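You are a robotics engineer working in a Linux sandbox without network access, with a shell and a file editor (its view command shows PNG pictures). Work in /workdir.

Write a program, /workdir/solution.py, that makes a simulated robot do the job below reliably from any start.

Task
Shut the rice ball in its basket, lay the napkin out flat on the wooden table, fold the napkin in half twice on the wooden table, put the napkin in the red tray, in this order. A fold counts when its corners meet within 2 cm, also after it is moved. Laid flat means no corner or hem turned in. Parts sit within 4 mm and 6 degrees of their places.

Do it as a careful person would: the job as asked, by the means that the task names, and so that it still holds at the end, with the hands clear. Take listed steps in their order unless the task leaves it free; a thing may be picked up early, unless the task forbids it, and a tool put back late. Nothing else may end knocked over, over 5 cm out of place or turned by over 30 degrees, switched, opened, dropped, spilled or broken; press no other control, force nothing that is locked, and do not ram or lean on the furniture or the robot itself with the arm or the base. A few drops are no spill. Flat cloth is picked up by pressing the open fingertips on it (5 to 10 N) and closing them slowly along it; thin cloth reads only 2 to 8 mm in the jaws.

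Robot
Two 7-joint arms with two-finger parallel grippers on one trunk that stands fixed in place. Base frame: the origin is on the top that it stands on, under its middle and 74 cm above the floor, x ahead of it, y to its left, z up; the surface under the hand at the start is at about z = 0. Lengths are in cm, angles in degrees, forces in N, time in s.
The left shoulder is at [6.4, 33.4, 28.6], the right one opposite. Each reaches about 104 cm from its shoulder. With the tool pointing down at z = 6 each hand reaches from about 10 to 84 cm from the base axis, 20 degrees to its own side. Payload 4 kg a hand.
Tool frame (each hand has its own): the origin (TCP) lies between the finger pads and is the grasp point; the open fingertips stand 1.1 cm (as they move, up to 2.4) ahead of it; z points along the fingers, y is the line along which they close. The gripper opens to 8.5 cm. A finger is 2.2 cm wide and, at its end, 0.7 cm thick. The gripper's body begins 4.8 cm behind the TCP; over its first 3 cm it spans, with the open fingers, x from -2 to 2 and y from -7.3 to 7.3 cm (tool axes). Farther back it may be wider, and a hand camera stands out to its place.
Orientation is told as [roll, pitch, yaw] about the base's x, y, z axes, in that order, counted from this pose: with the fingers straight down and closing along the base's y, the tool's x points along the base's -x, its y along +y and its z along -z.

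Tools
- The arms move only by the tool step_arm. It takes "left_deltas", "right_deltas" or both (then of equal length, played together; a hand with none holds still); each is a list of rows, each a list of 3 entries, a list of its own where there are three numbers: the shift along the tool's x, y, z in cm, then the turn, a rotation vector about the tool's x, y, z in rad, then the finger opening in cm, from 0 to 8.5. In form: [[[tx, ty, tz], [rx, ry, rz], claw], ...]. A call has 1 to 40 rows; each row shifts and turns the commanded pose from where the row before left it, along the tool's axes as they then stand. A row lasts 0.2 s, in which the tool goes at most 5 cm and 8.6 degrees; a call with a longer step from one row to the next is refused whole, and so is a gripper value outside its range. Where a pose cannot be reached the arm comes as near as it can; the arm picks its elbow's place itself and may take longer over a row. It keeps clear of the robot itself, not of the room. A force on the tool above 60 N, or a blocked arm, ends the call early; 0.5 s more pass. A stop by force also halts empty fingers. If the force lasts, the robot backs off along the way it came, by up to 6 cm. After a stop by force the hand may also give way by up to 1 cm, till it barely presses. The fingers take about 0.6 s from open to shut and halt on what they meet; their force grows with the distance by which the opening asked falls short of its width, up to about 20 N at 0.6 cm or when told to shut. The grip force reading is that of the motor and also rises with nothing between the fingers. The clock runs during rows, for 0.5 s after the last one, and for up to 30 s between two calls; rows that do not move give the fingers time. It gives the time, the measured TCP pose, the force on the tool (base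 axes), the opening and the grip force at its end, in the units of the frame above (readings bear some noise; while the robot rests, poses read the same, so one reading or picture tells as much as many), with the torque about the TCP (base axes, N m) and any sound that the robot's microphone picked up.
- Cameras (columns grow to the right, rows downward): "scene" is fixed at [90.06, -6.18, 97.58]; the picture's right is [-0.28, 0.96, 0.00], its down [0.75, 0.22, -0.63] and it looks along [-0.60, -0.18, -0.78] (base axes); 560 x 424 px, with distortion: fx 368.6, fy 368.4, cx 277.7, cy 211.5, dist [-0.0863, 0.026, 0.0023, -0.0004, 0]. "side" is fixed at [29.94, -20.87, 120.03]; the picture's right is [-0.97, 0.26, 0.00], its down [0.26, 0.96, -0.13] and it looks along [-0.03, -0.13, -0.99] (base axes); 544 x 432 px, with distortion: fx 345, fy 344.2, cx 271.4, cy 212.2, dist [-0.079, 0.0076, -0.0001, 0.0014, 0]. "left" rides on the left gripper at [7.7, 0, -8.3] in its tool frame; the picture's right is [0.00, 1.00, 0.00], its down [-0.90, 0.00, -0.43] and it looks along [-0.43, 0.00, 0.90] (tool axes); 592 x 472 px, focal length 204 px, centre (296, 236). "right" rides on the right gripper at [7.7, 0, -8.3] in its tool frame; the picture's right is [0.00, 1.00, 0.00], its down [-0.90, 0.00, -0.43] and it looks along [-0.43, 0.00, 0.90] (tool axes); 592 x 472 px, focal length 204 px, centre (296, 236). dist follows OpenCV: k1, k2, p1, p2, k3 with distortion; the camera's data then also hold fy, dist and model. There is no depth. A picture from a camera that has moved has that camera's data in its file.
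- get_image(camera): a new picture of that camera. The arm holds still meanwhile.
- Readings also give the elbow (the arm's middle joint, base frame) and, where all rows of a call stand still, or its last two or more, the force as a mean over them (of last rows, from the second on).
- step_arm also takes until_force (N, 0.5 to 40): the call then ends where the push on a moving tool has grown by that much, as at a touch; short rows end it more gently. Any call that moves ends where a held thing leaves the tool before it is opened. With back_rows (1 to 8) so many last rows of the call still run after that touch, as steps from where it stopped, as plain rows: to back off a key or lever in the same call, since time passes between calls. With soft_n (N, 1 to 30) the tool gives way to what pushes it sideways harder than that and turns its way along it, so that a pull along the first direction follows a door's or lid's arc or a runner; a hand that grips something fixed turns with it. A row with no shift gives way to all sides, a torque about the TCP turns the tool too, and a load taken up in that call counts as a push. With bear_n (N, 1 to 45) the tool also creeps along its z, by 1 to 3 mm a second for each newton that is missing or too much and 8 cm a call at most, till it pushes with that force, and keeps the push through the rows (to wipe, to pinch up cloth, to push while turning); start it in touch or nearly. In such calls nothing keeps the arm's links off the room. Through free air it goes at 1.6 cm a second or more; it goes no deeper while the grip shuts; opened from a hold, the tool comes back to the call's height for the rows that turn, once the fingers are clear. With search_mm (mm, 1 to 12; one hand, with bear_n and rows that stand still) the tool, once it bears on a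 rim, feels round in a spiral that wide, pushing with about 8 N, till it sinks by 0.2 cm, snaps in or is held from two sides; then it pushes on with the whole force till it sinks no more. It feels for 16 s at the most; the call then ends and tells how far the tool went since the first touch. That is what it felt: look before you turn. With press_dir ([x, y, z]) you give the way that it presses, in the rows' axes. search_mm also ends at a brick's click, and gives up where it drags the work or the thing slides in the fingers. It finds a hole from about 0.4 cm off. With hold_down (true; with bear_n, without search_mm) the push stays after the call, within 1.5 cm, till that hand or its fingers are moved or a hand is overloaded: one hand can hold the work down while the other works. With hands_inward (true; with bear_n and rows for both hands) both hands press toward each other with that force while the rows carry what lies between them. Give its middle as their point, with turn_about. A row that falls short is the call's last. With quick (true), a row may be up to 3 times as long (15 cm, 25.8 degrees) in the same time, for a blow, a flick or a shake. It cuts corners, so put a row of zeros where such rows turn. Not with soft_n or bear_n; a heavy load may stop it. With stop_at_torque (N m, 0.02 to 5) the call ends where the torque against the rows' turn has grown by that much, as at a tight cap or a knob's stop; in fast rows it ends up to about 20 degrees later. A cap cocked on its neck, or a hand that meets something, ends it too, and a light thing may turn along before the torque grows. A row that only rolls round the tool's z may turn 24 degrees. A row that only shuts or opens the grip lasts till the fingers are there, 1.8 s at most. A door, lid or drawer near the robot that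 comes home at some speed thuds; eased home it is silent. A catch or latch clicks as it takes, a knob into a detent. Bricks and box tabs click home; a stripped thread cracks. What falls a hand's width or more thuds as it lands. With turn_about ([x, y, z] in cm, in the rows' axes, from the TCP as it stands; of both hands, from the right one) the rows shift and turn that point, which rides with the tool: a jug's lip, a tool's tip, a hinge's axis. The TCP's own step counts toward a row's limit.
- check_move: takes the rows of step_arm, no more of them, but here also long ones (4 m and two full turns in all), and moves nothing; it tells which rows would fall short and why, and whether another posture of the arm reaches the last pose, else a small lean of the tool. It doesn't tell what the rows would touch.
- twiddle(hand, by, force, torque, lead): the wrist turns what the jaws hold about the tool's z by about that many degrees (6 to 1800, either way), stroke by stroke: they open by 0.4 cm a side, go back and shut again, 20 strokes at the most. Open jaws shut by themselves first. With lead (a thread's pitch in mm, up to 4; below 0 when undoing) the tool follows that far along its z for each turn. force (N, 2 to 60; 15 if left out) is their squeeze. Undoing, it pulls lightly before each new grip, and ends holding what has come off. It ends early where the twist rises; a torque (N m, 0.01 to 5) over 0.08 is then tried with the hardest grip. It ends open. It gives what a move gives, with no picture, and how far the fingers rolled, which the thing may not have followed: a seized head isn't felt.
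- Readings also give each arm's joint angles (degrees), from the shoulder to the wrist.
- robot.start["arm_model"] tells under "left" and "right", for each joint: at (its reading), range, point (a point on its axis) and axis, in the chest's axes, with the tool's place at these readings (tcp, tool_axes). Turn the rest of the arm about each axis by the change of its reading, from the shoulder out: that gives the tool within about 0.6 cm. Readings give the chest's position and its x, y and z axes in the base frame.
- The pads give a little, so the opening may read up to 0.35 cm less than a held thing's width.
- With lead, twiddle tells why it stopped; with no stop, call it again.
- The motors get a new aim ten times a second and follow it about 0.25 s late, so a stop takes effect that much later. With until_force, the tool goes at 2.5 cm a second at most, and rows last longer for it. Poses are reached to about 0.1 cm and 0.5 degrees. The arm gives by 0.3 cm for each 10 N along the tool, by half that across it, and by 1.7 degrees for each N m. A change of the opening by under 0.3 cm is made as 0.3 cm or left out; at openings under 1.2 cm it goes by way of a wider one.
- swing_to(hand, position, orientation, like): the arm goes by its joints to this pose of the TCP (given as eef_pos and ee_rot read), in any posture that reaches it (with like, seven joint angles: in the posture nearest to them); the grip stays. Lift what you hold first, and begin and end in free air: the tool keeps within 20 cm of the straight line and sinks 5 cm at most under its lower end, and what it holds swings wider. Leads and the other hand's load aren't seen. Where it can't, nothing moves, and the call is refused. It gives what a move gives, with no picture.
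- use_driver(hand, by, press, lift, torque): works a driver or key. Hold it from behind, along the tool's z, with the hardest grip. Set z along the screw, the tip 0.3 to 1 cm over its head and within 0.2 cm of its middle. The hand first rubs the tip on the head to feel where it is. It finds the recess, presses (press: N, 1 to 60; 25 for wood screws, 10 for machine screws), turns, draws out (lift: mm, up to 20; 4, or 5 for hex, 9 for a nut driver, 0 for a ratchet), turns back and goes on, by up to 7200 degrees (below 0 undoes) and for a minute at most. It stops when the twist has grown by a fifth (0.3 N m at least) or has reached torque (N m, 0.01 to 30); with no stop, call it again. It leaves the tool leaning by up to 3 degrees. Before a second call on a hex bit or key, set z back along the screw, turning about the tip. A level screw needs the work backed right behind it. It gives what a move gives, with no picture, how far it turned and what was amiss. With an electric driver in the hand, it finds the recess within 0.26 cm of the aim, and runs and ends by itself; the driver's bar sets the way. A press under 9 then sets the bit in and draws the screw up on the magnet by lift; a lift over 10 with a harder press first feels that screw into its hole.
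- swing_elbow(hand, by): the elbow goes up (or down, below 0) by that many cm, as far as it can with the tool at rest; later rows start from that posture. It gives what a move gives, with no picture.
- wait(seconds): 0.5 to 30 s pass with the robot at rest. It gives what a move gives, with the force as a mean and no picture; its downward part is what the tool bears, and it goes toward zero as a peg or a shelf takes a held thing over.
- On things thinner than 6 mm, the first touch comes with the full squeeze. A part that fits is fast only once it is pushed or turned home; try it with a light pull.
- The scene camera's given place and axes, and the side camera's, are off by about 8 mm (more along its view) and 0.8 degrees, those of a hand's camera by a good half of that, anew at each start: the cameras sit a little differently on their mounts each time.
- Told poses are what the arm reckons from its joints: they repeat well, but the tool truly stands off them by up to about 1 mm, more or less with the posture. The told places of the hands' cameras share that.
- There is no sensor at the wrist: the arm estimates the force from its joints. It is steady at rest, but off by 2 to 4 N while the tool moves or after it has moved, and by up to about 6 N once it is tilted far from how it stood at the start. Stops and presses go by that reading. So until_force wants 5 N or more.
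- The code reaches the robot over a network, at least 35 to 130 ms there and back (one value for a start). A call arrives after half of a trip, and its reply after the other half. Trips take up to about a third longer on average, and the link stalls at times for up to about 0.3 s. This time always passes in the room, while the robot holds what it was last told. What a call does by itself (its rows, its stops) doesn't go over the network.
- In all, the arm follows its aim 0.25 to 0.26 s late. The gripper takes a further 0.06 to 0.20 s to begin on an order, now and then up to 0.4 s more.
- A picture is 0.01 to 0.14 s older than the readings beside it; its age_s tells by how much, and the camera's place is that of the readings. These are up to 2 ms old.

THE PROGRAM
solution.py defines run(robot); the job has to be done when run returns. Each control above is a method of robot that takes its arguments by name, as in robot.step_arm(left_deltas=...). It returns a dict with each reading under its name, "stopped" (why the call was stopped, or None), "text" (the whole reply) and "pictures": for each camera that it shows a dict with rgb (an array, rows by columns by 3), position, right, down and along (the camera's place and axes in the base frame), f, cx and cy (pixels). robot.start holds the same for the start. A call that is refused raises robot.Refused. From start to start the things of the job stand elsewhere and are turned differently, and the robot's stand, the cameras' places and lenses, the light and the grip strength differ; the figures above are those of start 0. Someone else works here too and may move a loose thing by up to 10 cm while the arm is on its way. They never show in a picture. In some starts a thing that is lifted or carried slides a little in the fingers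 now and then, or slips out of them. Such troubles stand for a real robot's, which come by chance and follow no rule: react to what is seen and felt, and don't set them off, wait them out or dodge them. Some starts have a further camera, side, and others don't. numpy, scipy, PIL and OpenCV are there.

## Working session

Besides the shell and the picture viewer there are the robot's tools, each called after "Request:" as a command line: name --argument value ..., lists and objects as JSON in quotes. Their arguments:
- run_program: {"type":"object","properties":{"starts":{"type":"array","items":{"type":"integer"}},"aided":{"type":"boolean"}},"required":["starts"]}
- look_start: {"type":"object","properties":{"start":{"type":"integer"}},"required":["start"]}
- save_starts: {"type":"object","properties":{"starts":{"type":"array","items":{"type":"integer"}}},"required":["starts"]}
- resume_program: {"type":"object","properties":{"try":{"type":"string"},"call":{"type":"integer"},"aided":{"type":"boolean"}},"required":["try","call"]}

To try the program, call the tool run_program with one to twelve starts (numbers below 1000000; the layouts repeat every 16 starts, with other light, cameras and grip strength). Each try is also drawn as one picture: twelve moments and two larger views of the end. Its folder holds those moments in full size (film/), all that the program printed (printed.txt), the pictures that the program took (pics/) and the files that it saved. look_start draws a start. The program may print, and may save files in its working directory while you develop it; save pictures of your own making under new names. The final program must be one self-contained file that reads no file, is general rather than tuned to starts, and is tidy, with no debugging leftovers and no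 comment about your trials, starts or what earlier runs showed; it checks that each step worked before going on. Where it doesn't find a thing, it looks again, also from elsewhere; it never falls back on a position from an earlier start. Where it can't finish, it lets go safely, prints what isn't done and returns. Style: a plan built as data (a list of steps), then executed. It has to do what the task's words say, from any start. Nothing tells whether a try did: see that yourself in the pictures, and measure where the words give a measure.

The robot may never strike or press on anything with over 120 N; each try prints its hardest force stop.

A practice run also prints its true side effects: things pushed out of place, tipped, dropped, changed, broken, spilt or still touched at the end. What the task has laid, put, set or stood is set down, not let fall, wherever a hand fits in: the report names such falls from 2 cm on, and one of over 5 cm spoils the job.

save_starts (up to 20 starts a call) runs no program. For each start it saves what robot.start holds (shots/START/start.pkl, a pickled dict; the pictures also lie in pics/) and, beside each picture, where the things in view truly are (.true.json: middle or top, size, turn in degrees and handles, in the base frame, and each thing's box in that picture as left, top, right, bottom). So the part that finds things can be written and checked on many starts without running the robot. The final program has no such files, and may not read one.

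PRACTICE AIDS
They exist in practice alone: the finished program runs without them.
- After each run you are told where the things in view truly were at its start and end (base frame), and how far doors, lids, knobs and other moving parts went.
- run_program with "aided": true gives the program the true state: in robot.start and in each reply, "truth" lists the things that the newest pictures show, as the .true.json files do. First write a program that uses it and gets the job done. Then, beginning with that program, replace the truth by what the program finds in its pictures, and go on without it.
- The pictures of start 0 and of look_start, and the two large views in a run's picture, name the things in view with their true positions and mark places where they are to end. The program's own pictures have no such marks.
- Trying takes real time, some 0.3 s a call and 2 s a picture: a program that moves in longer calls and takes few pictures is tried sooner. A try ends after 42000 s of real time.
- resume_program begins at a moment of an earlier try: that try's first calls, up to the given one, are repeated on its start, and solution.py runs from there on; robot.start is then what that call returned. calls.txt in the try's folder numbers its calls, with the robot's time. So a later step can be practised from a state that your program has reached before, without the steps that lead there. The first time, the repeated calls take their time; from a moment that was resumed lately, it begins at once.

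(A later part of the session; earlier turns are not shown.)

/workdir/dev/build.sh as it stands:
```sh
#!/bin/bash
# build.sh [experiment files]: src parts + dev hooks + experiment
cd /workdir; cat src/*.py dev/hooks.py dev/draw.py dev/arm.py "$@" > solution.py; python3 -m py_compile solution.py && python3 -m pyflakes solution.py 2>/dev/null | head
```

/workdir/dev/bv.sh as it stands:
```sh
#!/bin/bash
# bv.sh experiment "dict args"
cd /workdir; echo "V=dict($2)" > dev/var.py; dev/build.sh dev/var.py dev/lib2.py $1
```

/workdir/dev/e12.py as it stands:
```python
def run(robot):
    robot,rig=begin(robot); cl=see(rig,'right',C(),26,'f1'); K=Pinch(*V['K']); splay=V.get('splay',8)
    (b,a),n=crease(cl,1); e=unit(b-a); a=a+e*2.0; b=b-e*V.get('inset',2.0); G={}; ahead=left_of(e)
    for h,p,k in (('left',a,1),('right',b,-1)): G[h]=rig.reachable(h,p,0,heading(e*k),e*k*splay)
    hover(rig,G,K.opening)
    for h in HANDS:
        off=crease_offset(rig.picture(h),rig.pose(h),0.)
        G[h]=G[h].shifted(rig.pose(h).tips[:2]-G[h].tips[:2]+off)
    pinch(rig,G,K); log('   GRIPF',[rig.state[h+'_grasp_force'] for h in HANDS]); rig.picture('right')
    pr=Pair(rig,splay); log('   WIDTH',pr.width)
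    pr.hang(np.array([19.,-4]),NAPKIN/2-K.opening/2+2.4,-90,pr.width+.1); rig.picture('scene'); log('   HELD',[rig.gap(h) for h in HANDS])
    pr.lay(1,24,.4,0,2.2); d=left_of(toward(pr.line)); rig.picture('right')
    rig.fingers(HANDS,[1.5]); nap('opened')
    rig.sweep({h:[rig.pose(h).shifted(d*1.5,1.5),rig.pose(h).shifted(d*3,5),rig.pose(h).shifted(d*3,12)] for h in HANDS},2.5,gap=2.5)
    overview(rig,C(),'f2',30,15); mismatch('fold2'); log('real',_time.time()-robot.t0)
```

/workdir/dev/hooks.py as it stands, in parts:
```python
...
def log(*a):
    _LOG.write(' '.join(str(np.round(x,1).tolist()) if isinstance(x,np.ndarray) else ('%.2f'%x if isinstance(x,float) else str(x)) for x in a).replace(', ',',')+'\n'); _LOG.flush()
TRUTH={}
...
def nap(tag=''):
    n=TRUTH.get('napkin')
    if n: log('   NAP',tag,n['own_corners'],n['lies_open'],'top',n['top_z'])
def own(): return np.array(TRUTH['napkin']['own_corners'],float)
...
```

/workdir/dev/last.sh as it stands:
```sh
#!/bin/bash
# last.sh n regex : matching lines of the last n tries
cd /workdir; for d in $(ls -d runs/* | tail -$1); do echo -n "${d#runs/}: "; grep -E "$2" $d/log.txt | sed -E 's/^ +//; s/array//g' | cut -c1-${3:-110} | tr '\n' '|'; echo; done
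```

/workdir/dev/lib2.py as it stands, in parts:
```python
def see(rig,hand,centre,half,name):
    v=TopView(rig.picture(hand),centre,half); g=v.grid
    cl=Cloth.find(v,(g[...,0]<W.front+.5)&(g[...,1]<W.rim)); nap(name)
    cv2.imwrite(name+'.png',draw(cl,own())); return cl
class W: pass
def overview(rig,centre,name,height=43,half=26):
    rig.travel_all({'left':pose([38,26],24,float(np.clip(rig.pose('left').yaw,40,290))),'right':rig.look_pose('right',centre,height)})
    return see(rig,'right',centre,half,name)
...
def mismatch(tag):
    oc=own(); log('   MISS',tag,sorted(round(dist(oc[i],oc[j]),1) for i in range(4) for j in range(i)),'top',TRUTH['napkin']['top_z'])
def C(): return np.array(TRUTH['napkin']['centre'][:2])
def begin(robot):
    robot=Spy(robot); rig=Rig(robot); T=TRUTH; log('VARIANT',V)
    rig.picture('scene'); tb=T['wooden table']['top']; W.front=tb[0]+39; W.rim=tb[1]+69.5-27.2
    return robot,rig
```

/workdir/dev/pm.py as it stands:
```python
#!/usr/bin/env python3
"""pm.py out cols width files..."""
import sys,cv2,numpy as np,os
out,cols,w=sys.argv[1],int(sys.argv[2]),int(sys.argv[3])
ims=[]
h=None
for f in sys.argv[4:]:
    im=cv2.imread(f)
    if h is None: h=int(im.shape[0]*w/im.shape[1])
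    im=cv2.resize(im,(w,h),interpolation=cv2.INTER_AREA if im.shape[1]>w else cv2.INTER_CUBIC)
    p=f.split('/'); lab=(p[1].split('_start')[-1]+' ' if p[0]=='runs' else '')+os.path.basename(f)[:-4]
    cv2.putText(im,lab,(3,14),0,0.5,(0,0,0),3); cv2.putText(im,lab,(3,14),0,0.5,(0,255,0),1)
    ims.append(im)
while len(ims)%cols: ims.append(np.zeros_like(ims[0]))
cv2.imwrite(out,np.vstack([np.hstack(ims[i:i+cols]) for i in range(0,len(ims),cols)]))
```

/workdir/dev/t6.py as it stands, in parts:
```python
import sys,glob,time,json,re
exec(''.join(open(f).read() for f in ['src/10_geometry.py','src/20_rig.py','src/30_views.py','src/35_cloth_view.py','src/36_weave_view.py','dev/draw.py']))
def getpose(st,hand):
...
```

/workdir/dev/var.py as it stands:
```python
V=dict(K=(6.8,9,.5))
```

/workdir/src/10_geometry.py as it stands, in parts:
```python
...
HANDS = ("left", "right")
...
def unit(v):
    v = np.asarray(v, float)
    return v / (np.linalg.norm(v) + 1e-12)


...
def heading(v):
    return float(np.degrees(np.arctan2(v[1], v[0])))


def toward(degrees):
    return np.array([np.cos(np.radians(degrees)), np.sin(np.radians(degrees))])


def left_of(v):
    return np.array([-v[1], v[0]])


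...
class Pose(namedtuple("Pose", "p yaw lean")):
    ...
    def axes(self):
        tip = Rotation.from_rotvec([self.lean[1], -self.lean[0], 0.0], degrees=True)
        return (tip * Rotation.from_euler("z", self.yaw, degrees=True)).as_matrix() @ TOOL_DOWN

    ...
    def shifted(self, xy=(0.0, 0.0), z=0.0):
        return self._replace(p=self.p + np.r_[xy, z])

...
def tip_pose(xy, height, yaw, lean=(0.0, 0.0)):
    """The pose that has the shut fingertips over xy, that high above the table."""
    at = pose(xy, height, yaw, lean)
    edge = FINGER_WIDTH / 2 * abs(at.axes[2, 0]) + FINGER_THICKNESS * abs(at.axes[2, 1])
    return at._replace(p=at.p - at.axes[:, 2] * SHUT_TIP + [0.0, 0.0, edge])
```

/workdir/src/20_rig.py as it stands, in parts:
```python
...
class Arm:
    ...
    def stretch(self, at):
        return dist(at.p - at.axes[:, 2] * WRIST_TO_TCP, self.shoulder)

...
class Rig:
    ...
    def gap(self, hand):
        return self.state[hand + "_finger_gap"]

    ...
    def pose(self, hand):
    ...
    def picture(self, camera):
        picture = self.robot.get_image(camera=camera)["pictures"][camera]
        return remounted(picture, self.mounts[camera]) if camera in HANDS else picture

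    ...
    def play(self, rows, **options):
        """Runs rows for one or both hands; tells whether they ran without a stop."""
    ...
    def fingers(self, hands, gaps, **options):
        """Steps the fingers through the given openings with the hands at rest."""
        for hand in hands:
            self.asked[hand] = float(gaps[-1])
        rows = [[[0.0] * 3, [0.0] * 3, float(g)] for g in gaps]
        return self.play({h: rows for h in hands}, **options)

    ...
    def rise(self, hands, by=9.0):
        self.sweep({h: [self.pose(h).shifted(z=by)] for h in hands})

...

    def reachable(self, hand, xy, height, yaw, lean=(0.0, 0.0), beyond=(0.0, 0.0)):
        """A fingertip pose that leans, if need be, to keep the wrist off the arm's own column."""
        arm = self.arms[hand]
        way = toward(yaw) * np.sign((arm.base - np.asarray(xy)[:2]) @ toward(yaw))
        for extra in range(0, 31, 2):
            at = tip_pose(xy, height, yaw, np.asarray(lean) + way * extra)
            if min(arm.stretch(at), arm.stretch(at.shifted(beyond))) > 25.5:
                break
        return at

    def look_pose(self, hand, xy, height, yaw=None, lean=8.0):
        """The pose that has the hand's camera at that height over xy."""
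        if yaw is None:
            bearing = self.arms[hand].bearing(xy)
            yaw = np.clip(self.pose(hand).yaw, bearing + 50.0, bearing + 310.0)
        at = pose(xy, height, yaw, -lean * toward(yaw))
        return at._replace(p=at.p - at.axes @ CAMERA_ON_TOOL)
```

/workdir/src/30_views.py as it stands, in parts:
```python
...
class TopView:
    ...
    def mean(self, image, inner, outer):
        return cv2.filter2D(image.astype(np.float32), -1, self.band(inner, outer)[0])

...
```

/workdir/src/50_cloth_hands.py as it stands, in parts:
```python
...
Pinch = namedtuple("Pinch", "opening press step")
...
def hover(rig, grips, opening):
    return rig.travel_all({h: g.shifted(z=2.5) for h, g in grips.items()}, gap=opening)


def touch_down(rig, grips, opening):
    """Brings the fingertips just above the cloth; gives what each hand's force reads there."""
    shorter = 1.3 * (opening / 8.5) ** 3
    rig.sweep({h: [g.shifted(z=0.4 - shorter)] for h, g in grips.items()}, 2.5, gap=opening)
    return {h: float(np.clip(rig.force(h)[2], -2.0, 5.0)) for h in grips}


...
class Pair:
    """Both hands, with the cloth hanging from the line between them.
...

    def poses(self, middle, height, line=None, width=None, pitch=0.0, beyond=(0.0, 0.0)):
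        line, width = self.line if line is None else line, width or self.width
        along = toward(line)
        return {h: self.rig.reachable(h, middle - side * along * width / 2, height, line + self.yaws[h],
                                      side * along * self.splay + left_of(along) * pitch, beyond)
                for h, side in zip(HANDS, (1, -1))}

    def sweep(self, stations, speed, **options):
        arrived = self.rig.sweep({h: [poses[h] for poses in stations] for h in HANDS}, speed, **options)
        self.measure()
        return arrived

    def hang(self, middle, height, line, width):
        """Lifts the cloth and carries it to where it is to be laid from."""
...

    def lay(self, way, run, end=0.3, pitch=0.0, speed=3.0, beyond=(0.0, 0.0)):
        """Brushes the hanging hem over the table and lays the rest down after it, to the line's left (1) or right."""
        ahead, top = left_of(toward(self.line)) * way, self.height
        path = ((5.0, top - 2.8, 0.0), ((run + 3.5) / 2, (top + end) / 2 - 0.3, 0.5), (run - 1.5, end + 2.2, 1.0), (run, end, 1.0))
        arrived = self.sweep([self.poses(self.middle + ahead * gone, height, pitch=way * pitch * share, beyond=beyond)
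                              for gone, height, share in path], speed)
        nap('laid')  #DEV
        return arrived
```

View /workdir/v/a.png

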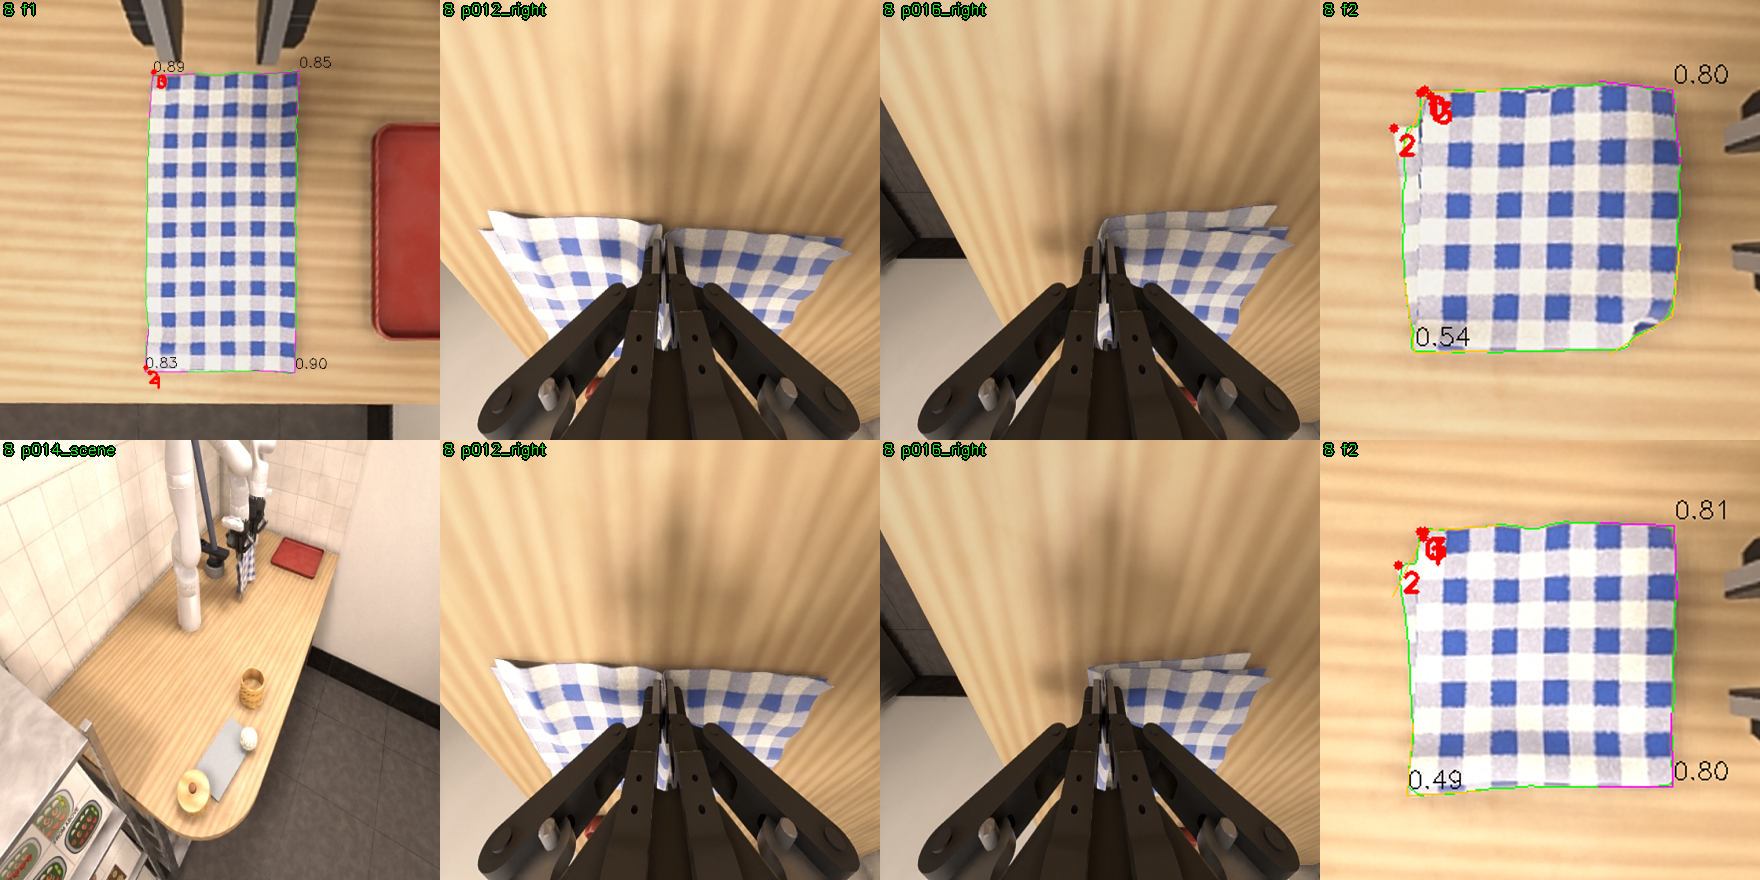

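```bash
cd /workdir; python3 - <<'E'
s=open('dev/e12.py').read()
s=s.replace("pr.lay(1,24,.4,0,2.2);","pr.lay(1,V.get('run',24),V.get('end',.4),V.get('pitch',0),2.2);")
s=s.replace("[rig.pose(h).shifted(d*1.5,1.5),rig.pose(h).shifted(d*3,5),rig.pose(h).shifted(d*3,12)]","[rig.pose(h).shifted(d*2,2),rig.pose(h).shifted(d*4,5),rig.pose(h).shifted(d*4,12)]")
open('dev/e12.py','w').write(s)
E
dev/bv.sh dev/e12.py "K=(6.8,9,.5),pitch=-40"
```

```text
(no output)
```

Request:
resume_program --try "015_start8" --call 76 --aided true

```text
start 8: the program ran to its end; ended at 205 s after 20 calls; force stops 0; side effects: rice tray was pushed out of place; picture: runs/023_start8/film.png
truly, at the start (base frame, cm): rice basket middle [43.1, -49.0, 4.0], turned 123.0 degrees; sticky rice ball middle [48.7, -63.7, 3.2], turned 20.0 degrees; woven lid middle [40.3, -83.8, 3.6], turned 51.0 degrees; napkin middle [21.2, -77.9, 1.6], its own corners [[25.7, -77.8, 0.1], [26.7, -87.9, 1.8], [17.1, -89.8, 0.1], [12.7, -62.8, 0.3]], 36% lying open; wooden table top [16.5, -22.5, 0.0], turned -90.0 degrees; rice tray top [35.8, 3.7, 0.4], turned 58.0 degrees; red tray middle [35.8, 3.7, 1.0], turned 58.0 degrees; rice board middle [43.3, -70.4, 0.5], turned 82.0 degrees
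truly, at the end (base frame, cm): rice basket middle [43.1, -49.0, 4.0], turned 123.0 degrees; sticky rice ball middle [48.7, -63.7, 3.2], turned 20.0 degrees; woven lid middle [40.3, -83.8, 3.6], turned 51.0 degrees; napkin middle [37.0, -4.4, 0.4], its own corners [[28.2, -12.4, 0.1], [27.1, -11.6, 0.2], [30.5, -14.0, 0.3], [28.7, -12.1, 1.5]], 27% lying open; wooden table top [16.5, -22.5, 0.0], turned -90.0 degrees; rice tray top [35.7, 32.5, 0.4], turned 90.0 degrees; red tray middle [35.7, 32.5, 1.0], turned 90.0 degrees
```

```bash
cd /workdir; dev/last.sh 1 "VARIANT|PINCH|pinched|hung|HELD|laid|NAP f2|MISS"; grep -E "^#1[3-9]" $(ls -d runs/* | tail -1)/log.txt | cut -c1-220
```

```text
023_start8: VARIANT {'K': (6.8,9,0.5),'pitch': -40}|PINCH [0.44,0.37] bias [0.5,1.8]|NAP pinched [[20.2,-5.7,0.1],[50.3,-5.9,0.1],[48.9,-6.9,0.1],[20.4,-5.7,0.9]] 0.42 top 3.40|NAP hung [[19.5,-11.5,1.8],[20.1,-11.5,0.3],[20.9,-13.5,2.8],[17.7,-11.5,2.4]] 0.06 top 19.60|HELD [0.44,0.37]|NAP laid [[28.2,-12.4,0.1],[27.1,-11.6,0.2],[30.5,-14.0,0.3],[28.7,-12.1,1.5]] 0.25 top 3.50|NAP f2 [[28.2,-12.4,0.1],[27.1,-11.6,0.2],[30.5,-14.0,0.3],[28.7,-12.1,1.5]] 0.27 top 2.60|MISS fold2 [1.4,1.5,2.1,2.8,2.9,4.2] top 2.60|
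#13 t=195.8 step_ L [18.9,3.2,19.0] [0,-8,-90] g0.44/6 F[1,-1,1] el[9,29,70] j7=-148 R [18.9,-11.3,19.1] [0,-8,90] g0.37/3 F[0,3,0] el[6,-35,71] j7=-137 
#14 pic scene
#15 t=199.7 step_ L [44.6,3.1,2.8] [-40,-8,-88] g0.44/5 F[0,-2,1] el[42,17,45] j7=-105 R [44.6,-11.4,2.9] [40,-8,87] g0.37/3 F[0,0,2] el[41,-19,47] j7=-93 
#16 pic right
#17 t=200.8 step_ L [44.6,3.1,2.8] [-40,-8,-88] g1.52/0 F[0,-2,2] el[42,17,45] j7=-105 R [44.5,-11.4,2.9] [40,-8,87] g1.56/0 F[1,0,1] el[41,-19,47] j7=-93 
#18 t=203.0 step_ L [48.6,3.0,14.8] [-40,-8,-88] g2.53/0 F[1,-2,-1] el[41,19,48] j7=-111 R [48.5,-11.4,15.0] [40,-8,87] g2.55/0 F[1,-2,0] el[40,-21,51] j7=-99 
#19 t=205.2 step_ L [37.9,26.0,24.0] [0,0,-91] g2.53/0 F[1,0,0] el[11,32,70] j7=-100 R [36.7,2.1,20.7] [0,8,93] g2.55/0 F[1,1,1] el[16,-13,64] j7=-132 
```

```bash
cd /workdir
cat >> dev/lib2.py <<'E'
def edge_pinch(rig,G,inward,K,share=.5):
    bias=touch_down(rig,G,K.opening); force=K.press+float(np.mean(list(bias.values())))
    rig.fingers(G,[K.opening]*5,bear_n=force)
    gaps=[*np.arange(K.opening-K.step,1.19,-K.step),0.]; shifts=-np.diff([K.opening,*gaps])*share
    rig.asked.update({h:0. for h in G})
    rig.play({h:[[(rig.pose(h).axes.T@np.r_[inward*s,0.]).tolist(),[0.]*3,float(g)] for g,s in zip(gaps,shifts)]+[[[0.]*3,[0.]*3,0.]] for h in G},bear_n=force)
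    rig.sweep({h:[rig.pose(h).shifted(z=.5)] for h in G},.6)
    log('   PINCH',[rig.gap(h) for h in G],[rig.pose(h).tips for h in G]); nap('pinched')
def shots(rig,tag):
    for h in HANDS: cv2.imwrite('s_%s_%s.png'%(tag,h[0]),rig.picture(h)['rgb'][170:330,196:396,::-1])
E
cat > dev/e14.py <<'E'
def run(robot):
    robot,rig=begin(robot); cl=see(rig,'right',C(),26,'f1'); K=Pinch(*V['K']); splay=V.get('splay',0)
    oc=own()[:,:2]; f=oc[np.argsort(oc[:,0])]; front,rear=f[2:],f[:2]; u=unit(rear.mean(0)-front.mean(0)); e=-left_of(u)
    hem=front.mean(0); hem=hem+u*min((front-hem)@u); G={}
    for h,y,k in (('left',15.8,1),('right',1.6,-1)):
        G[h]=rig.reachable(h,hem+e*y+u*(K.opening/2-V.get('out',.4)),0,heading(-e*k),-e*k*splay)
    hover(rig,G,K.opening); shots(rig,'0hover')
    edge_pinch(rig,G,u,K); shots(rig,'1pinch')
    pr=Pair(rig,splay); m=pr.middle; g=K.opening-V.get('out',.4); travel=35-2*g+V.get('over',0); H=V.get('H',8)
    pr.sweep([pr.poses(m+u*travel*a,z) for a,z in ((.02,2),(.15,H*.7),(.5,H),(.85,H*.7),(1,2.5))],2.5); nap('over'); shots(rig,'2over')
    pr.sweep([pr.poses(m+u*travel,.9)],1.); nap('down'); shots(rig,'3down')
    rig.fingers(HANDS,[1.5,3.]); nap('opened'); shots(rig,'4open')
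    rig.sweep({h:[rig.pose(h).shifted(u*6,.3)] for h in HANDS},1.); nap('swept'); shots(rig,'5swept')
    rig.rise(HANDS); overview(rig,C(),'f2',30,15); mismatch('fold2'); log('real',_time.time()-robot.t0)
E
dev/bv.sh dev/e14.py "K=(4.0,8,.4)"
```

```text
(no output)
```

Request:
resume_program --try "015_start8" --call 76 --aided true

```text
start 8: the program ran to its end; ended at 202 s after 28 calls; force stops 0; side effects: rice tray was pushed out of place; picture: runs/024_start8/film.png
truly, at the start (base frame, cm): rice basket middle [43.1, -49.0, 4.0], turned 123.0 degrees; sticky rice ball middle [48.7, -63.7, 3.2], turned 20.0 degrees; woven lid middle [40.3, -83.8, 3.6], turned 51.0 degrees; napkin middle [21.2, -77.9, 1.6], its own corners [[25.7, -77.8, 0.1], [26.7, -87.9, 1.8], [17.1, -89.8, 0.1], [12.7, -62.8, 0.3]], 36% lying open; wooden table top [16.5, -22.5, 0.0], turned -90.0 degrees; rice tray top [35.8, 3.7, 0.4], turned 58.0 degrees; red tray middle [35.8, 3.7, 1.0], turned 58.0 degrees; rice board middle [43.3, -70.4, 0.5], turned 82.0 degrees
truly, at the end (base frame, cm): rice basket middle [43.1, -49.0, 4.0], turned 123.0 degrees; sticky rice ball middle [48.7, -63.7, 3.2], turned 20.0 degrees; woven lid middle [40.3, -83.8, 3.6], turned 51.0 degrees; napkin middle [24.9, 2.4, 0.4], its own corners [[17.2, -5.9, 0.1], [17.3, -5.1, 1.6], [16.3, -5.5, 1.1], [17.2, -6.3, 0.2]], 25% lying open; wooden table top [16.5, -22.5, 0.0], turned -90.0 degrees; rice tray top [35.7, 32.5, 0.4], turned 90.0 degrees; red tray middle [35.7, 32.5, 1.0], turned 90.0 degrees
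```

```bash
cd /workdir; dev/last.sh 1 "VARIANT|PINCH|NAP|MISS|!!"; d=$(ls -d runs/* | tail -1); python3 dev/pm.py v/a.png 6 300 $d/s_*_r.png $d/s_*_l.png $d/f2.png
```

```text
024_start8: VARIANT {'K': (4.0,8,0.4)}|NAP f1 [[17.1,-5.7,0.1],[52.7,-6.2,0.1],[52.1,-6.7,0.1],[17.2,-5.8,0.9]] 0.50 top 1.40|PINCH [0.21,0.44] [([49.43263079, 9.31115919, 0.10004851]),([49.15862542,-4.70587388, 0.11001866])]|NAP pinched [[17.4,-5.7,0.1],[49.4,-6.1,0.1],[49.3,-5.3,1.6],[17.5,-5.8,0.9]] 0.47 top 1.80|NAP over [[17.4,-5.8,0.1],[21.5,-5.4,2.1],[21.5,-4.5,3.8],[17.6,-6.0,0.9]] 0.25 top 4.00|NAP down [[17.2,-5.8,0.1],[21.6,-5.3,0.6],[21.5,-4.4,2.3],[17.3,-6.1,0.6]] 0.25 top 2.60|NAP opened [[17.2,-5.8,0.1],[22.7,-5.1,1.4],[22.7,-5.4,2.6],[17.3,-5.9,1.0]] 0.25 top 3.50|NAP swept [[17.2,-5.9,0.1],[16.8,-5.1,1.4],[16.0,-5.4,0.6],[17.2,-6.3,0.2]] 0.25 top 1.80|NAP f2 [[17.2,-5.9,0.1],[17.3,-5.1,1.6],[16.3,-5.5,1.1],[17.2,-6.3,0.2]] 0.25 top 2.10|MISS fold2 [0.4,1.2,1.4,1.5,1.7,1.8] top 2.10|
```

View /workdir/v/a.png

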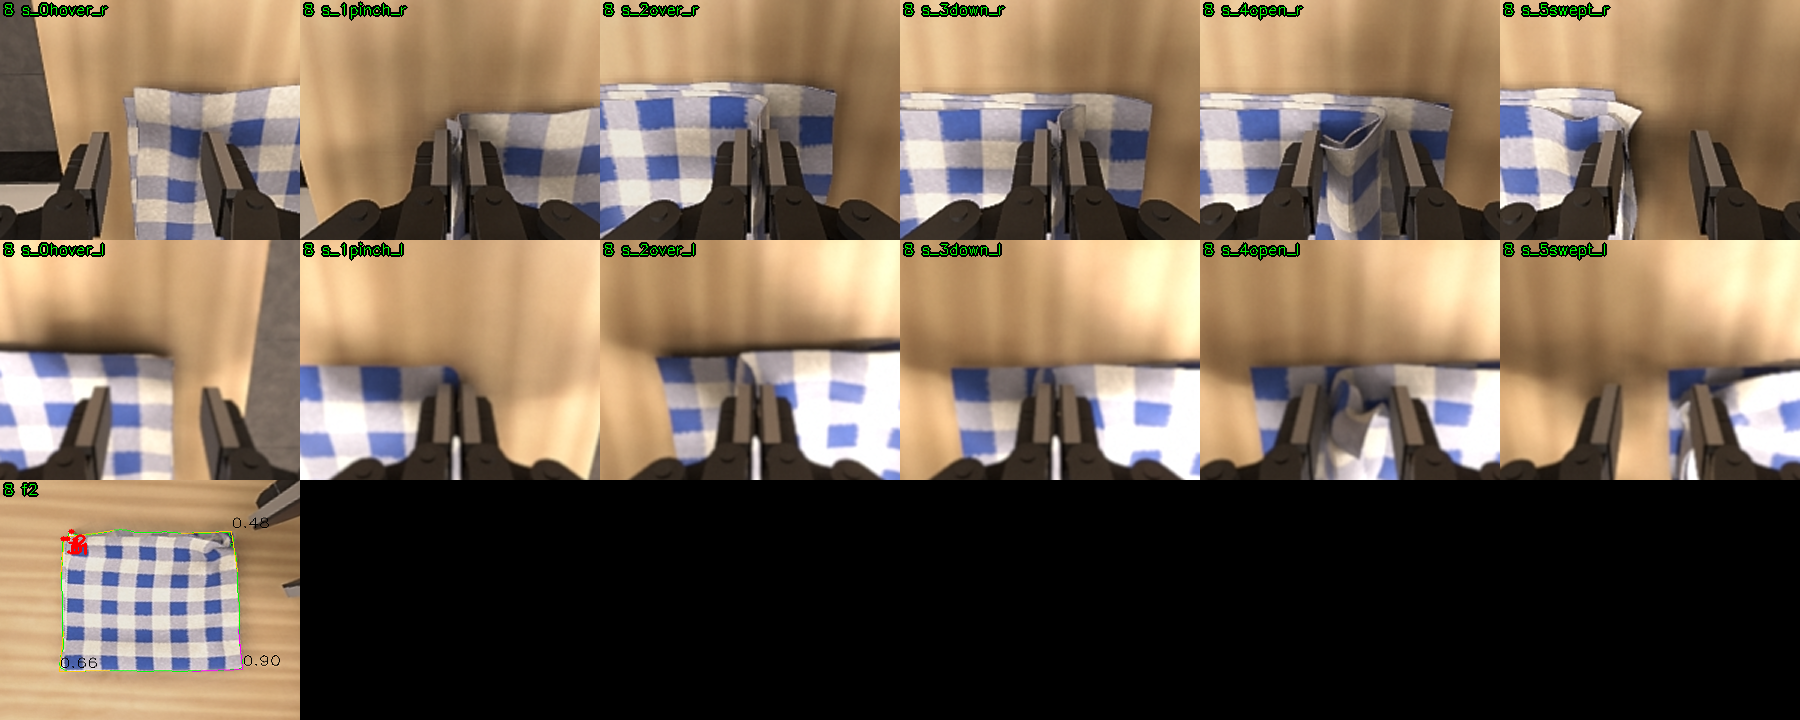

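```bash
cd /workdir
python3 - <<'E'
s=open('src/20_rig.py').read()
old=s[s.index("    def reachable("):s.index("    def look_pose(")]
new='''    def reachable(self, hand, xy, height, yaw, lean=(0.0, 0.0), level=True):
        """A fingertip pose that leans, if need be, to keep the wrist off the arm's own column.

        With level, it leans only so that both open fingertips stay equally high.
        """
        arm = self.arms[hand]
        way = unit(arm.base - np.asarray(xy)[:2])
        if level:
            way = toward(yaw) * np.sign(way @ toward(yaw))
        for extra in range(0, 31, 2):
            at = tip_pose(xy, height, yaw, np.asarray(lean) + way * extra)
            if arm.stretch(at) > 25.5:
                break
        return at

'''
open('src/20_rig.py','w').write(s.replace(old,new))
s=open('src/50_cloth_hands.py').read()
s=s.replace("pitch=0.0, beyond=(0.0, 0.0)):\n        line, width","pitch=0.0):\n        line, width").replace("left_of(along) * pitch, beyond)","left_of(along) * pitch, level=False)")
s=s.replace("speed=3.0, beyond=(0.0, 0.0))","speed=3.0)").replace(", beyond=beyond)",")")
open('src/50_cloth_hands.py','w').write(s)
E
cat > dev/e14.py <<'E'
def edge_grips(rig,hem,u,K):
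    e=left_of(u); e=e*np.sign(e[1]); G={}
    for h,y,k in (('left',15.8,1),('right',1.6,-1)): G[h]=rig.reachable(h,hem+e*y+u*(K.opening/2-V.get('out',.4)),0,heading(-e*k))
    return G
def fold2(rig):
    K=Pinch(*V.get('K',(4,8,.4)))
    oc=own()[:,:2]; f=oc[np.argsort(oc[:,0])]; front,rear=f[2:],f[:2]; u=unit(rear.mean(0)-front.mean(0))
    hem=front.mean(0); hem=hem+u*min((front-hem)@u); G=edge_grips(rig,hem,u,K)
    hover(rig,G,K.opening); edge_pinch(rig,G,u,K); shots(rig,'1pinch')
    pr=Pair(rig); m=pr.middle; g=K.opening-V.get('out',.4); travel=35-2*g+V.get('over',0); H=V.get('H',8)
    pr.sweep([pr.poses(m+u*travel*a,z) for a,z in ((.02,2),(.15,H*.7),(.5,H),(.85,H*.7),(1,2.5),(1,V.get('down',.9)))],2.); nap('down')
    rig.fingers(HANDS,[1.5,3.]); nap('opened'); shots(rig,'2open'); m=pr.middle
    pr.sweep([pr.poses(m+u*a,z) for a,z in V['sweep']],1.); nap('swept')
    rig.rise(HANDS,5); shots(rig,'3swept'); mismatch('fold2'); return u
def transfer(rig,u):
    K=Pinch(*V.get('KT',(4.4,8,.4))); oc=own()[:,:2]; hem=oc.mean(0); hem=hem+u*max((oc-hem)@u); G=edge_grips(rig,hem,-u,K)
    hover(rig,G,K.opening); edge_pinch(rig,G,-u,K); shots(rig,'4pinch')
    pr=Pair(rig); t=np.array(TRUTH['red tray']['centre'][:2])-[0,2]; end=t+[-8.75+K.opening-.4,0]; run=V.get('run',21)
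    pr.hang(end+[run,0],17,-90,pr.width); log('   HELD',[rig.gap(h) for h in HANDS]); rig.picture('scene')
    pr.lay(-1,run,V.get('end',1.6),0,2.2); shots(rig,'5laid'); rig.fingers(HANDS,[1.5,3.,4.5]); nap('opened'); shots(rig,'6open')
    rig.rise(HANDS); mismatch('tray'); overview(rig,C()-[0,3],'f3',30,16)
def run(robot):
    robot,rig=begin(robot); see(rig,'right',C(),26,'f1'); u=fold2(rig); W.rim=60; transfer(rig,u); log('real',_time.time()-robot.t0)
E
sed -i "s/'left':pose(\[38,26\],24/'left':pose([38,26] if centre[1]<10 else [30,42],24/" dev/lib2.py
dev/bv.sh dev/e14.py "sweep=((1.5,.8),(7.5,.6))"
```

```text
(no output)
```

Request:
resume_program --try "015_start8" --call 76 --aided true

```text
start 8: the program ran to its end; ended at 222 s after 39 calls; force stops 0; side effects: rice tray was pushed out of place; picture: runs/025_start8/film.png
truly, at the start (base frame, cm): rice basket middle [43.1, -49.0, 4.0], turned 123.0 degrees; sticky rice ball middle [48.7, -63.7, 3.2], turned 20.0 degrees; woven lid middle [40.3, -83.8, 3.6], turned 51.0 degrees; napkin middle [21.2, -77.9, 1.6], its own corners [[25.7, -77.8, 0.1], [26.7, -87.9, 1.8], [17.1, -89.8, 0.1], [12.7, -62.8, 0.3]], 36% lying open; wooden table top [16.5, -22.5, 0.0], turned -90.0 degrees; rice tray top [35.8, 3.7, 0.4], turned 58.0 degrees; red tray middle [35.8, 3.7, 1.0], turned 58.0 degrees; rice board middle [43.3, -70.4, 0.5], turned 82.0 degrees
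truly, at the end (base frame, cm): rice basket middle [43.1, -49.0, 4.0], turned 123.0 degrees; sticky rice ball middle [48.7, -63.7, 3.2], turned 20.0 degrees; woven lid middle [40.3, -83.8, 3.6], turned 51.0 degrees; napkin middle [36.1, 30.8, 1.4], its own corners [[40.7, 34.0, 0.5], [26.7, 23.0, 2.1], [26.6, 21.4, 1.0], [35.8, 33.4, 0.5]], 25% lying open; wooden table top [16.5, -22.5, 0.0], turned -90.0 degrees; rice tray top [35.7, 32.5, 0.4], turned 90.0 degrees; red tray middle [35.7, 32.5, 1.0], turned 90.0 degrees
```

```bash
cd /workdir; dev/last.sh 1 "VARIANT|PINCH|NAP|MISS|!!|HELD" 100; d=$(ls -d runs/* | tail -1); python3 dev/pm.py v/a.png 6 300 $d/s_*_r.png $d/s_*_l.png $d/f3.png
```

```text
025_start8: VARIANT {'sweep': ((1.5,0.8),(7.5,0.6))}|NAP f1 [[17.1,-5.7,0.1],[52.7,-6.2,0.1],[52.1,-6.7,0.1],[17.2,-5.8,0.9]] 0.50 top 1.40|PINCH [0.28,0.6] [([49.43991791, 9.38572473, 0.09000373]),([49.23870005,-4.69159851, 0.12002985])]|NAP pinched [[17.4,-5.7,0.1],[49.3,-5.9,0.0],[49.7,-6.2,1.6],[17.6,-5.8,0.9]] 0.47 top 1.90|NAP down [[17.4,-5.7,0.1],[21.3,-5.6,0.5],[21.3,-5.1,2.3],[17.5,-6.0,0.7]] 0.24 top 2.50|NAP opened [[17.4,-5.7,0.1],[22.4,-5.5,0.7],[22.2,-6.1,1.9],[17.4,-6.0,0.4]] 0.24 top 2.20|NAP swept [[16.1,-5.7,0.1],[16.7,-4.7,1.9],[13.9,-6.1,1.0],[16.2,-6.0,0.2]] 0.27 top 2.30|MISS fold2 [0.3,1.7,1.7,1.8,2.5,2.5] top 1.70|PINCH [0.39,0.37] [([18.13329299, 9.95140281, 0.40136189]),([17.80874392,-4.20164418, 0.31002985])]|NAP pinched [[16.3,-5.3,0.1],[17.9,-3.8,3.2],[17.7,-5.9,1.7],[16.3,-5.5,0.5]] 0.23 top 3.60|#27 t=211.1 step_ L [51.0,36.9,19.5] [0,0,-90] g0.28/30 F[0,-2,0] el[24,31,66] j7=-77 R [50.2,21.8,1|NAP hung [[46.9,36.8,0.5],[50.2,22.2,19.6],[50.0,20.1,18.2],[45.5,37.2,3.7]] 0.13 top 19.90|HELD [0.28,0.37]|NAP laid [[40.7,34.0,0.5],[29.2,23.3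,4.4],[28.9,21.2,3.0],[35.8,33.4,0.5]] 0.22 top 4.70|NAP opened [[40.7,34.0,0.5],[27.0,23.2,2.4],[26.6,21.4,1.0],[35.8,33.4,0.5]] 0.25 top 3.40|MISS tray [1.9,4.9,13.9,15.1,17.9,18.9] top 3.40|#36 t=219.5 step_ L [29.7,39.9,20.2] [-2,1,-94] g4.55/0 F[2,-30,-24] el[7,34,71] j7=-72 R [31.7,28.5|#37 t=221.2 step_ L [30.9,39.1,24.0] [2,-3,-91] g4.55/0 F[1,-1,0] el[3,34,71] j7=-71 !! stops so far|#38 t=222.2 step_ R [32.0,29.6,17.8] [-1,5,103] g4.53/0 F[1,-1,-1] el[17,4,46] j7=-139 !! right hand|NAP f3 [[40.7,34.0,0.5],[26.7,23.0,2.1],[26.6,21.4,1.0],[35.8,33.4,0.5]] 0.25 top 3.40|
```

View /workdir/v/a.png

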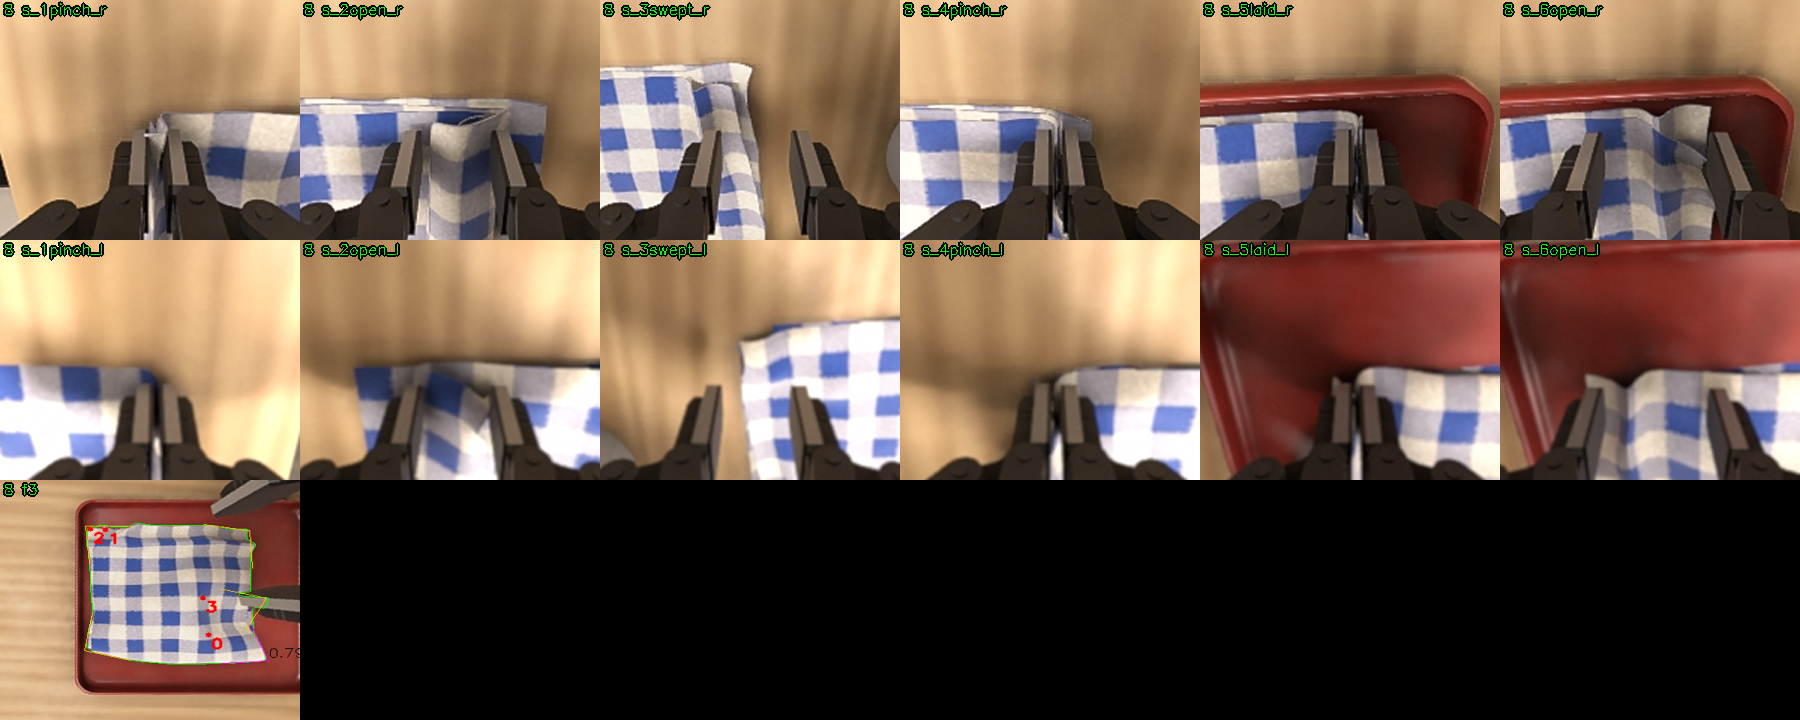

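```bash
cd /workdir
python3 - <<'E'
s=open('dev/e14.py').read()
s=s.replace("(('left',15.8,1),('right',1.6,-1))","(('left',17.4-V.get('li',1.6),1),('right',V.get('ri',1.6),-1))")
s=s.replace("rig.fingers(HANDS,[1.5,3.]); nap('opened'); shots(rig,'2open'); m=pr.middle","m=pr.middle; open_toward(rig,-u,V.get('op',4)); nap('opened'); shots(rig,'2open')")
s=s[:s.index("def transfer")]+'''def open_toward(rig,way,opening):
    gaps=np.linspace(1.3,opening,4); shifts=np.diff([0,*gaps])/2; rig.asked.update({h:opening for h in HANDS})
    rig.play({h:[[(rig.pose(h).axes.T@np.r_[way*t,0.]).tolist(),[0.]*3,float(g)] for g,t in zip(gaps,shifts)] for h in HANDS})
def transfer(rig,u):
    K=Pinch(*V.get('KT',(5,8,.4))); cl=overview(rig,C(),'f2',30,15); oc=own()[:,:2].mean(0); far=np.percentile((cl.outline-oc)@-u,92); log('   LEN',far); V['li']=V['ri']=2.0; V['out']=.7
    G=edge_grips(rig,oc-u*far,u,K)
    hover(rig,G,K.opening); edge_pinch(rig,G,u,K); shots(rig,'4pinch')
    pr=Pair(rig); t=np.array([35.,-10.]); end=t+[8.75-K.opening+.7,0]; run=V.get('run',20)
    pr.hang(end-[run,0],16.5,-90,pr.width); log('   HELD',[rig.gap(h) for h in HANDS]); rig.picture('scene')
    pr.lay(1,run,V.get('end',.8),0,2.2); shots(rig,'5laid'); open_toward(rig,-u,4.5); nap('opened'); shots(rig,'6open')
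    rig.rise(HANDS); mismatch('tray'); overview(rig,C(),'f3',30,16)
def run(robot):
    robot,rig=begin(robot); see(rig,'right',C(),26,'f1'); u=fold2(rig); transfer(rig,u); log('real',_time.time()-robot.t0)
'''
open('dev/e14.py','w').write(s)
E
dev/bv.sh dev/e14.py "sweep=((0,1.),(7.5,1.1)),li=2.8,over=-.6"
```

```text
(no output)
```

Request:
resume_program --try "015_start8" --call 76 --aided true

```text
start 8: the program ran to its end; ended at 224 s after 39 calls; force stops 0; side effects: rice tray was pushed out of place; picture: runs/026_start8/film.png
truly, at the start (base frame, cm): rice basket middle [43.1, -49.0, 4.0], turned 123.0 degrees; sticky rice ball middle [48.7, -63.7, 3.2], turned 20.0 degrees; woven lid middle [40.3, -83.8, 3.6], turned 51.0 degrees; napkin middle [21.2, -77.9, 1.6], its own corners [[25.7, -77.8, 0.1], [26.7, -87.9, 1.8], [17.1, -89.8, 0.1], [12.7, -62.8, 0.3]], 36% lying open; wooden table top [16.5, -22.5, 0.0], turned -90.0 degrees; rice tray top [35.8, 3.7, 0.4], turned 58.0 degrees; red tray middle [35.8, 3.7, 1.0], turned 58.0 degrees; rice board middle [43.3, -70.4, 0.5], turned 82.0 degrees
truly, at the end (base frame, cm): rice basket middle [43.1, -49.0, 4.0], turned 123.0 degrees; sticky rice ball middle [48.7, -63.7, 3.2], turned 20.0 degrees; woven lid middle [40.3, -83.8, 3.6], turned 51.0 degrees; napkin middle [32.8, -9.9, 0.4], its own corners [[25.3, -19.8, 0.1], [27.2, -18.3, 1.7], [25.7, -18.3, 1.9], [25.4, -19.2, 1.1]], 26% lying open; wooden table top [16.5, -22.5, 0.0], turned -90.0 degrees; rice tray top [35.7, 32.5, 0.4], turned 90.0 degrees; red tray middle [35.7, 32.5, 1.0], turned 90.0 degrees
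```

```bash
cd /workdir; dev/last.sh 1 "VARIANT|PINCH|NAP|MISS|!!|HELD|LEN" 100; d=$(ls -d runs/* | tail -1); python3 dev/pm.py v/a.png 7 260 $d/s_*_r.png $d/f2.png $d/s_*_l.png $d/f3.png
```

```text
026_start8: VARIANT {'sweep': ((0,1.0),(7.5,1.1)),'li': 2.8,'over': -0.6}|NAP f1 [[17.1,-5.7,0.1],[52.7,-6.2,0.1],[52.1,-6.7,0.1],[17.2,-5.8,0.9]] 0.50 top 1.40|PINCH [0.28,0.44] [([49.36041789, 8.24709898, 0.1300597 ]),([49.20563533,-4.72418556, 0.11000746])]|NAP pinched [[17.6,-5.6,0.1],[49.4,-6.0,0.1],[49.3,-6.6,0.5],[17.7,-5.7,0.9]] 0.46 top 1.70|NAP down [[18.3,-5.7,0.1],[22.1,-5.5,0.7],[22.0,-6.1,1.1],[18.4,-5.8,0.9]] 0.25 top 2.40|NAP opened [[18.4,-5.6,0.1],[23.8,-4.3,1.5],[23.9,-5.3,1.8],[18.5,-5.7,0.9]] 0.26 top 3.00|NAP swept [[18.3,-6.0,0.1],[19.4,-6.1,1.7],[19.4,-6.5,1.7],[18.4,-6.2,0.7]] 0.26 top 1.70|MISS fold2 [0.4,0.6,1.4,1.5,2.0,2.0] top 1.80|NAP f2 [[18.3,-6.0,0.1],[19.5,-6.1,1.7],[19.4,-6.5,1.7],[18.4,-6.2,0.7]] 0.26 top 1.80|LEN 16.28|PINCH [0.21,0.44] [([31.20409602, 8.94136024, 0.28001866]),([30.95097367,-4.40685853, 0.39007463])]|NAP pinched [[16.7,-6.0,0.1],[18.8,-6.0,1.8],[17.8,-6.3,1.8],[16.8,-6.2,0.8]] 0.23 top 2.10|NAP hung [[19.7,-19.2,1.3],[17.4,-17.7,3.9],[17.5,-17.7,2.5],[18.3,-18.4,2.1]] 0.08 top 17.90|HELD [0.21,0.44]|NAP laid [[25.3,-19.7,0.1],[27.1,-18.2,1.8],[25.6,-18.2,1.9],[25.3,-19.2,1.1]] 0.24 top 2.50|NAP opened [[25.3,-19.8,0.1],[27.2,-18.3,1.7],[25.7,-18.3,1.9],[25.4,-19.2,1.1]] 0.25 top 1.90|MISS tray [1.2,1.2,1.5,2.1,2.4,2.9] top 1.90|NAP f3 [[25.3,-19.8,0.1],[27.2,-18.3,1.7],[25.7,-18.3,1.9],[25.4,-19.2,1.1]] 0.26 top 1.90|
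```

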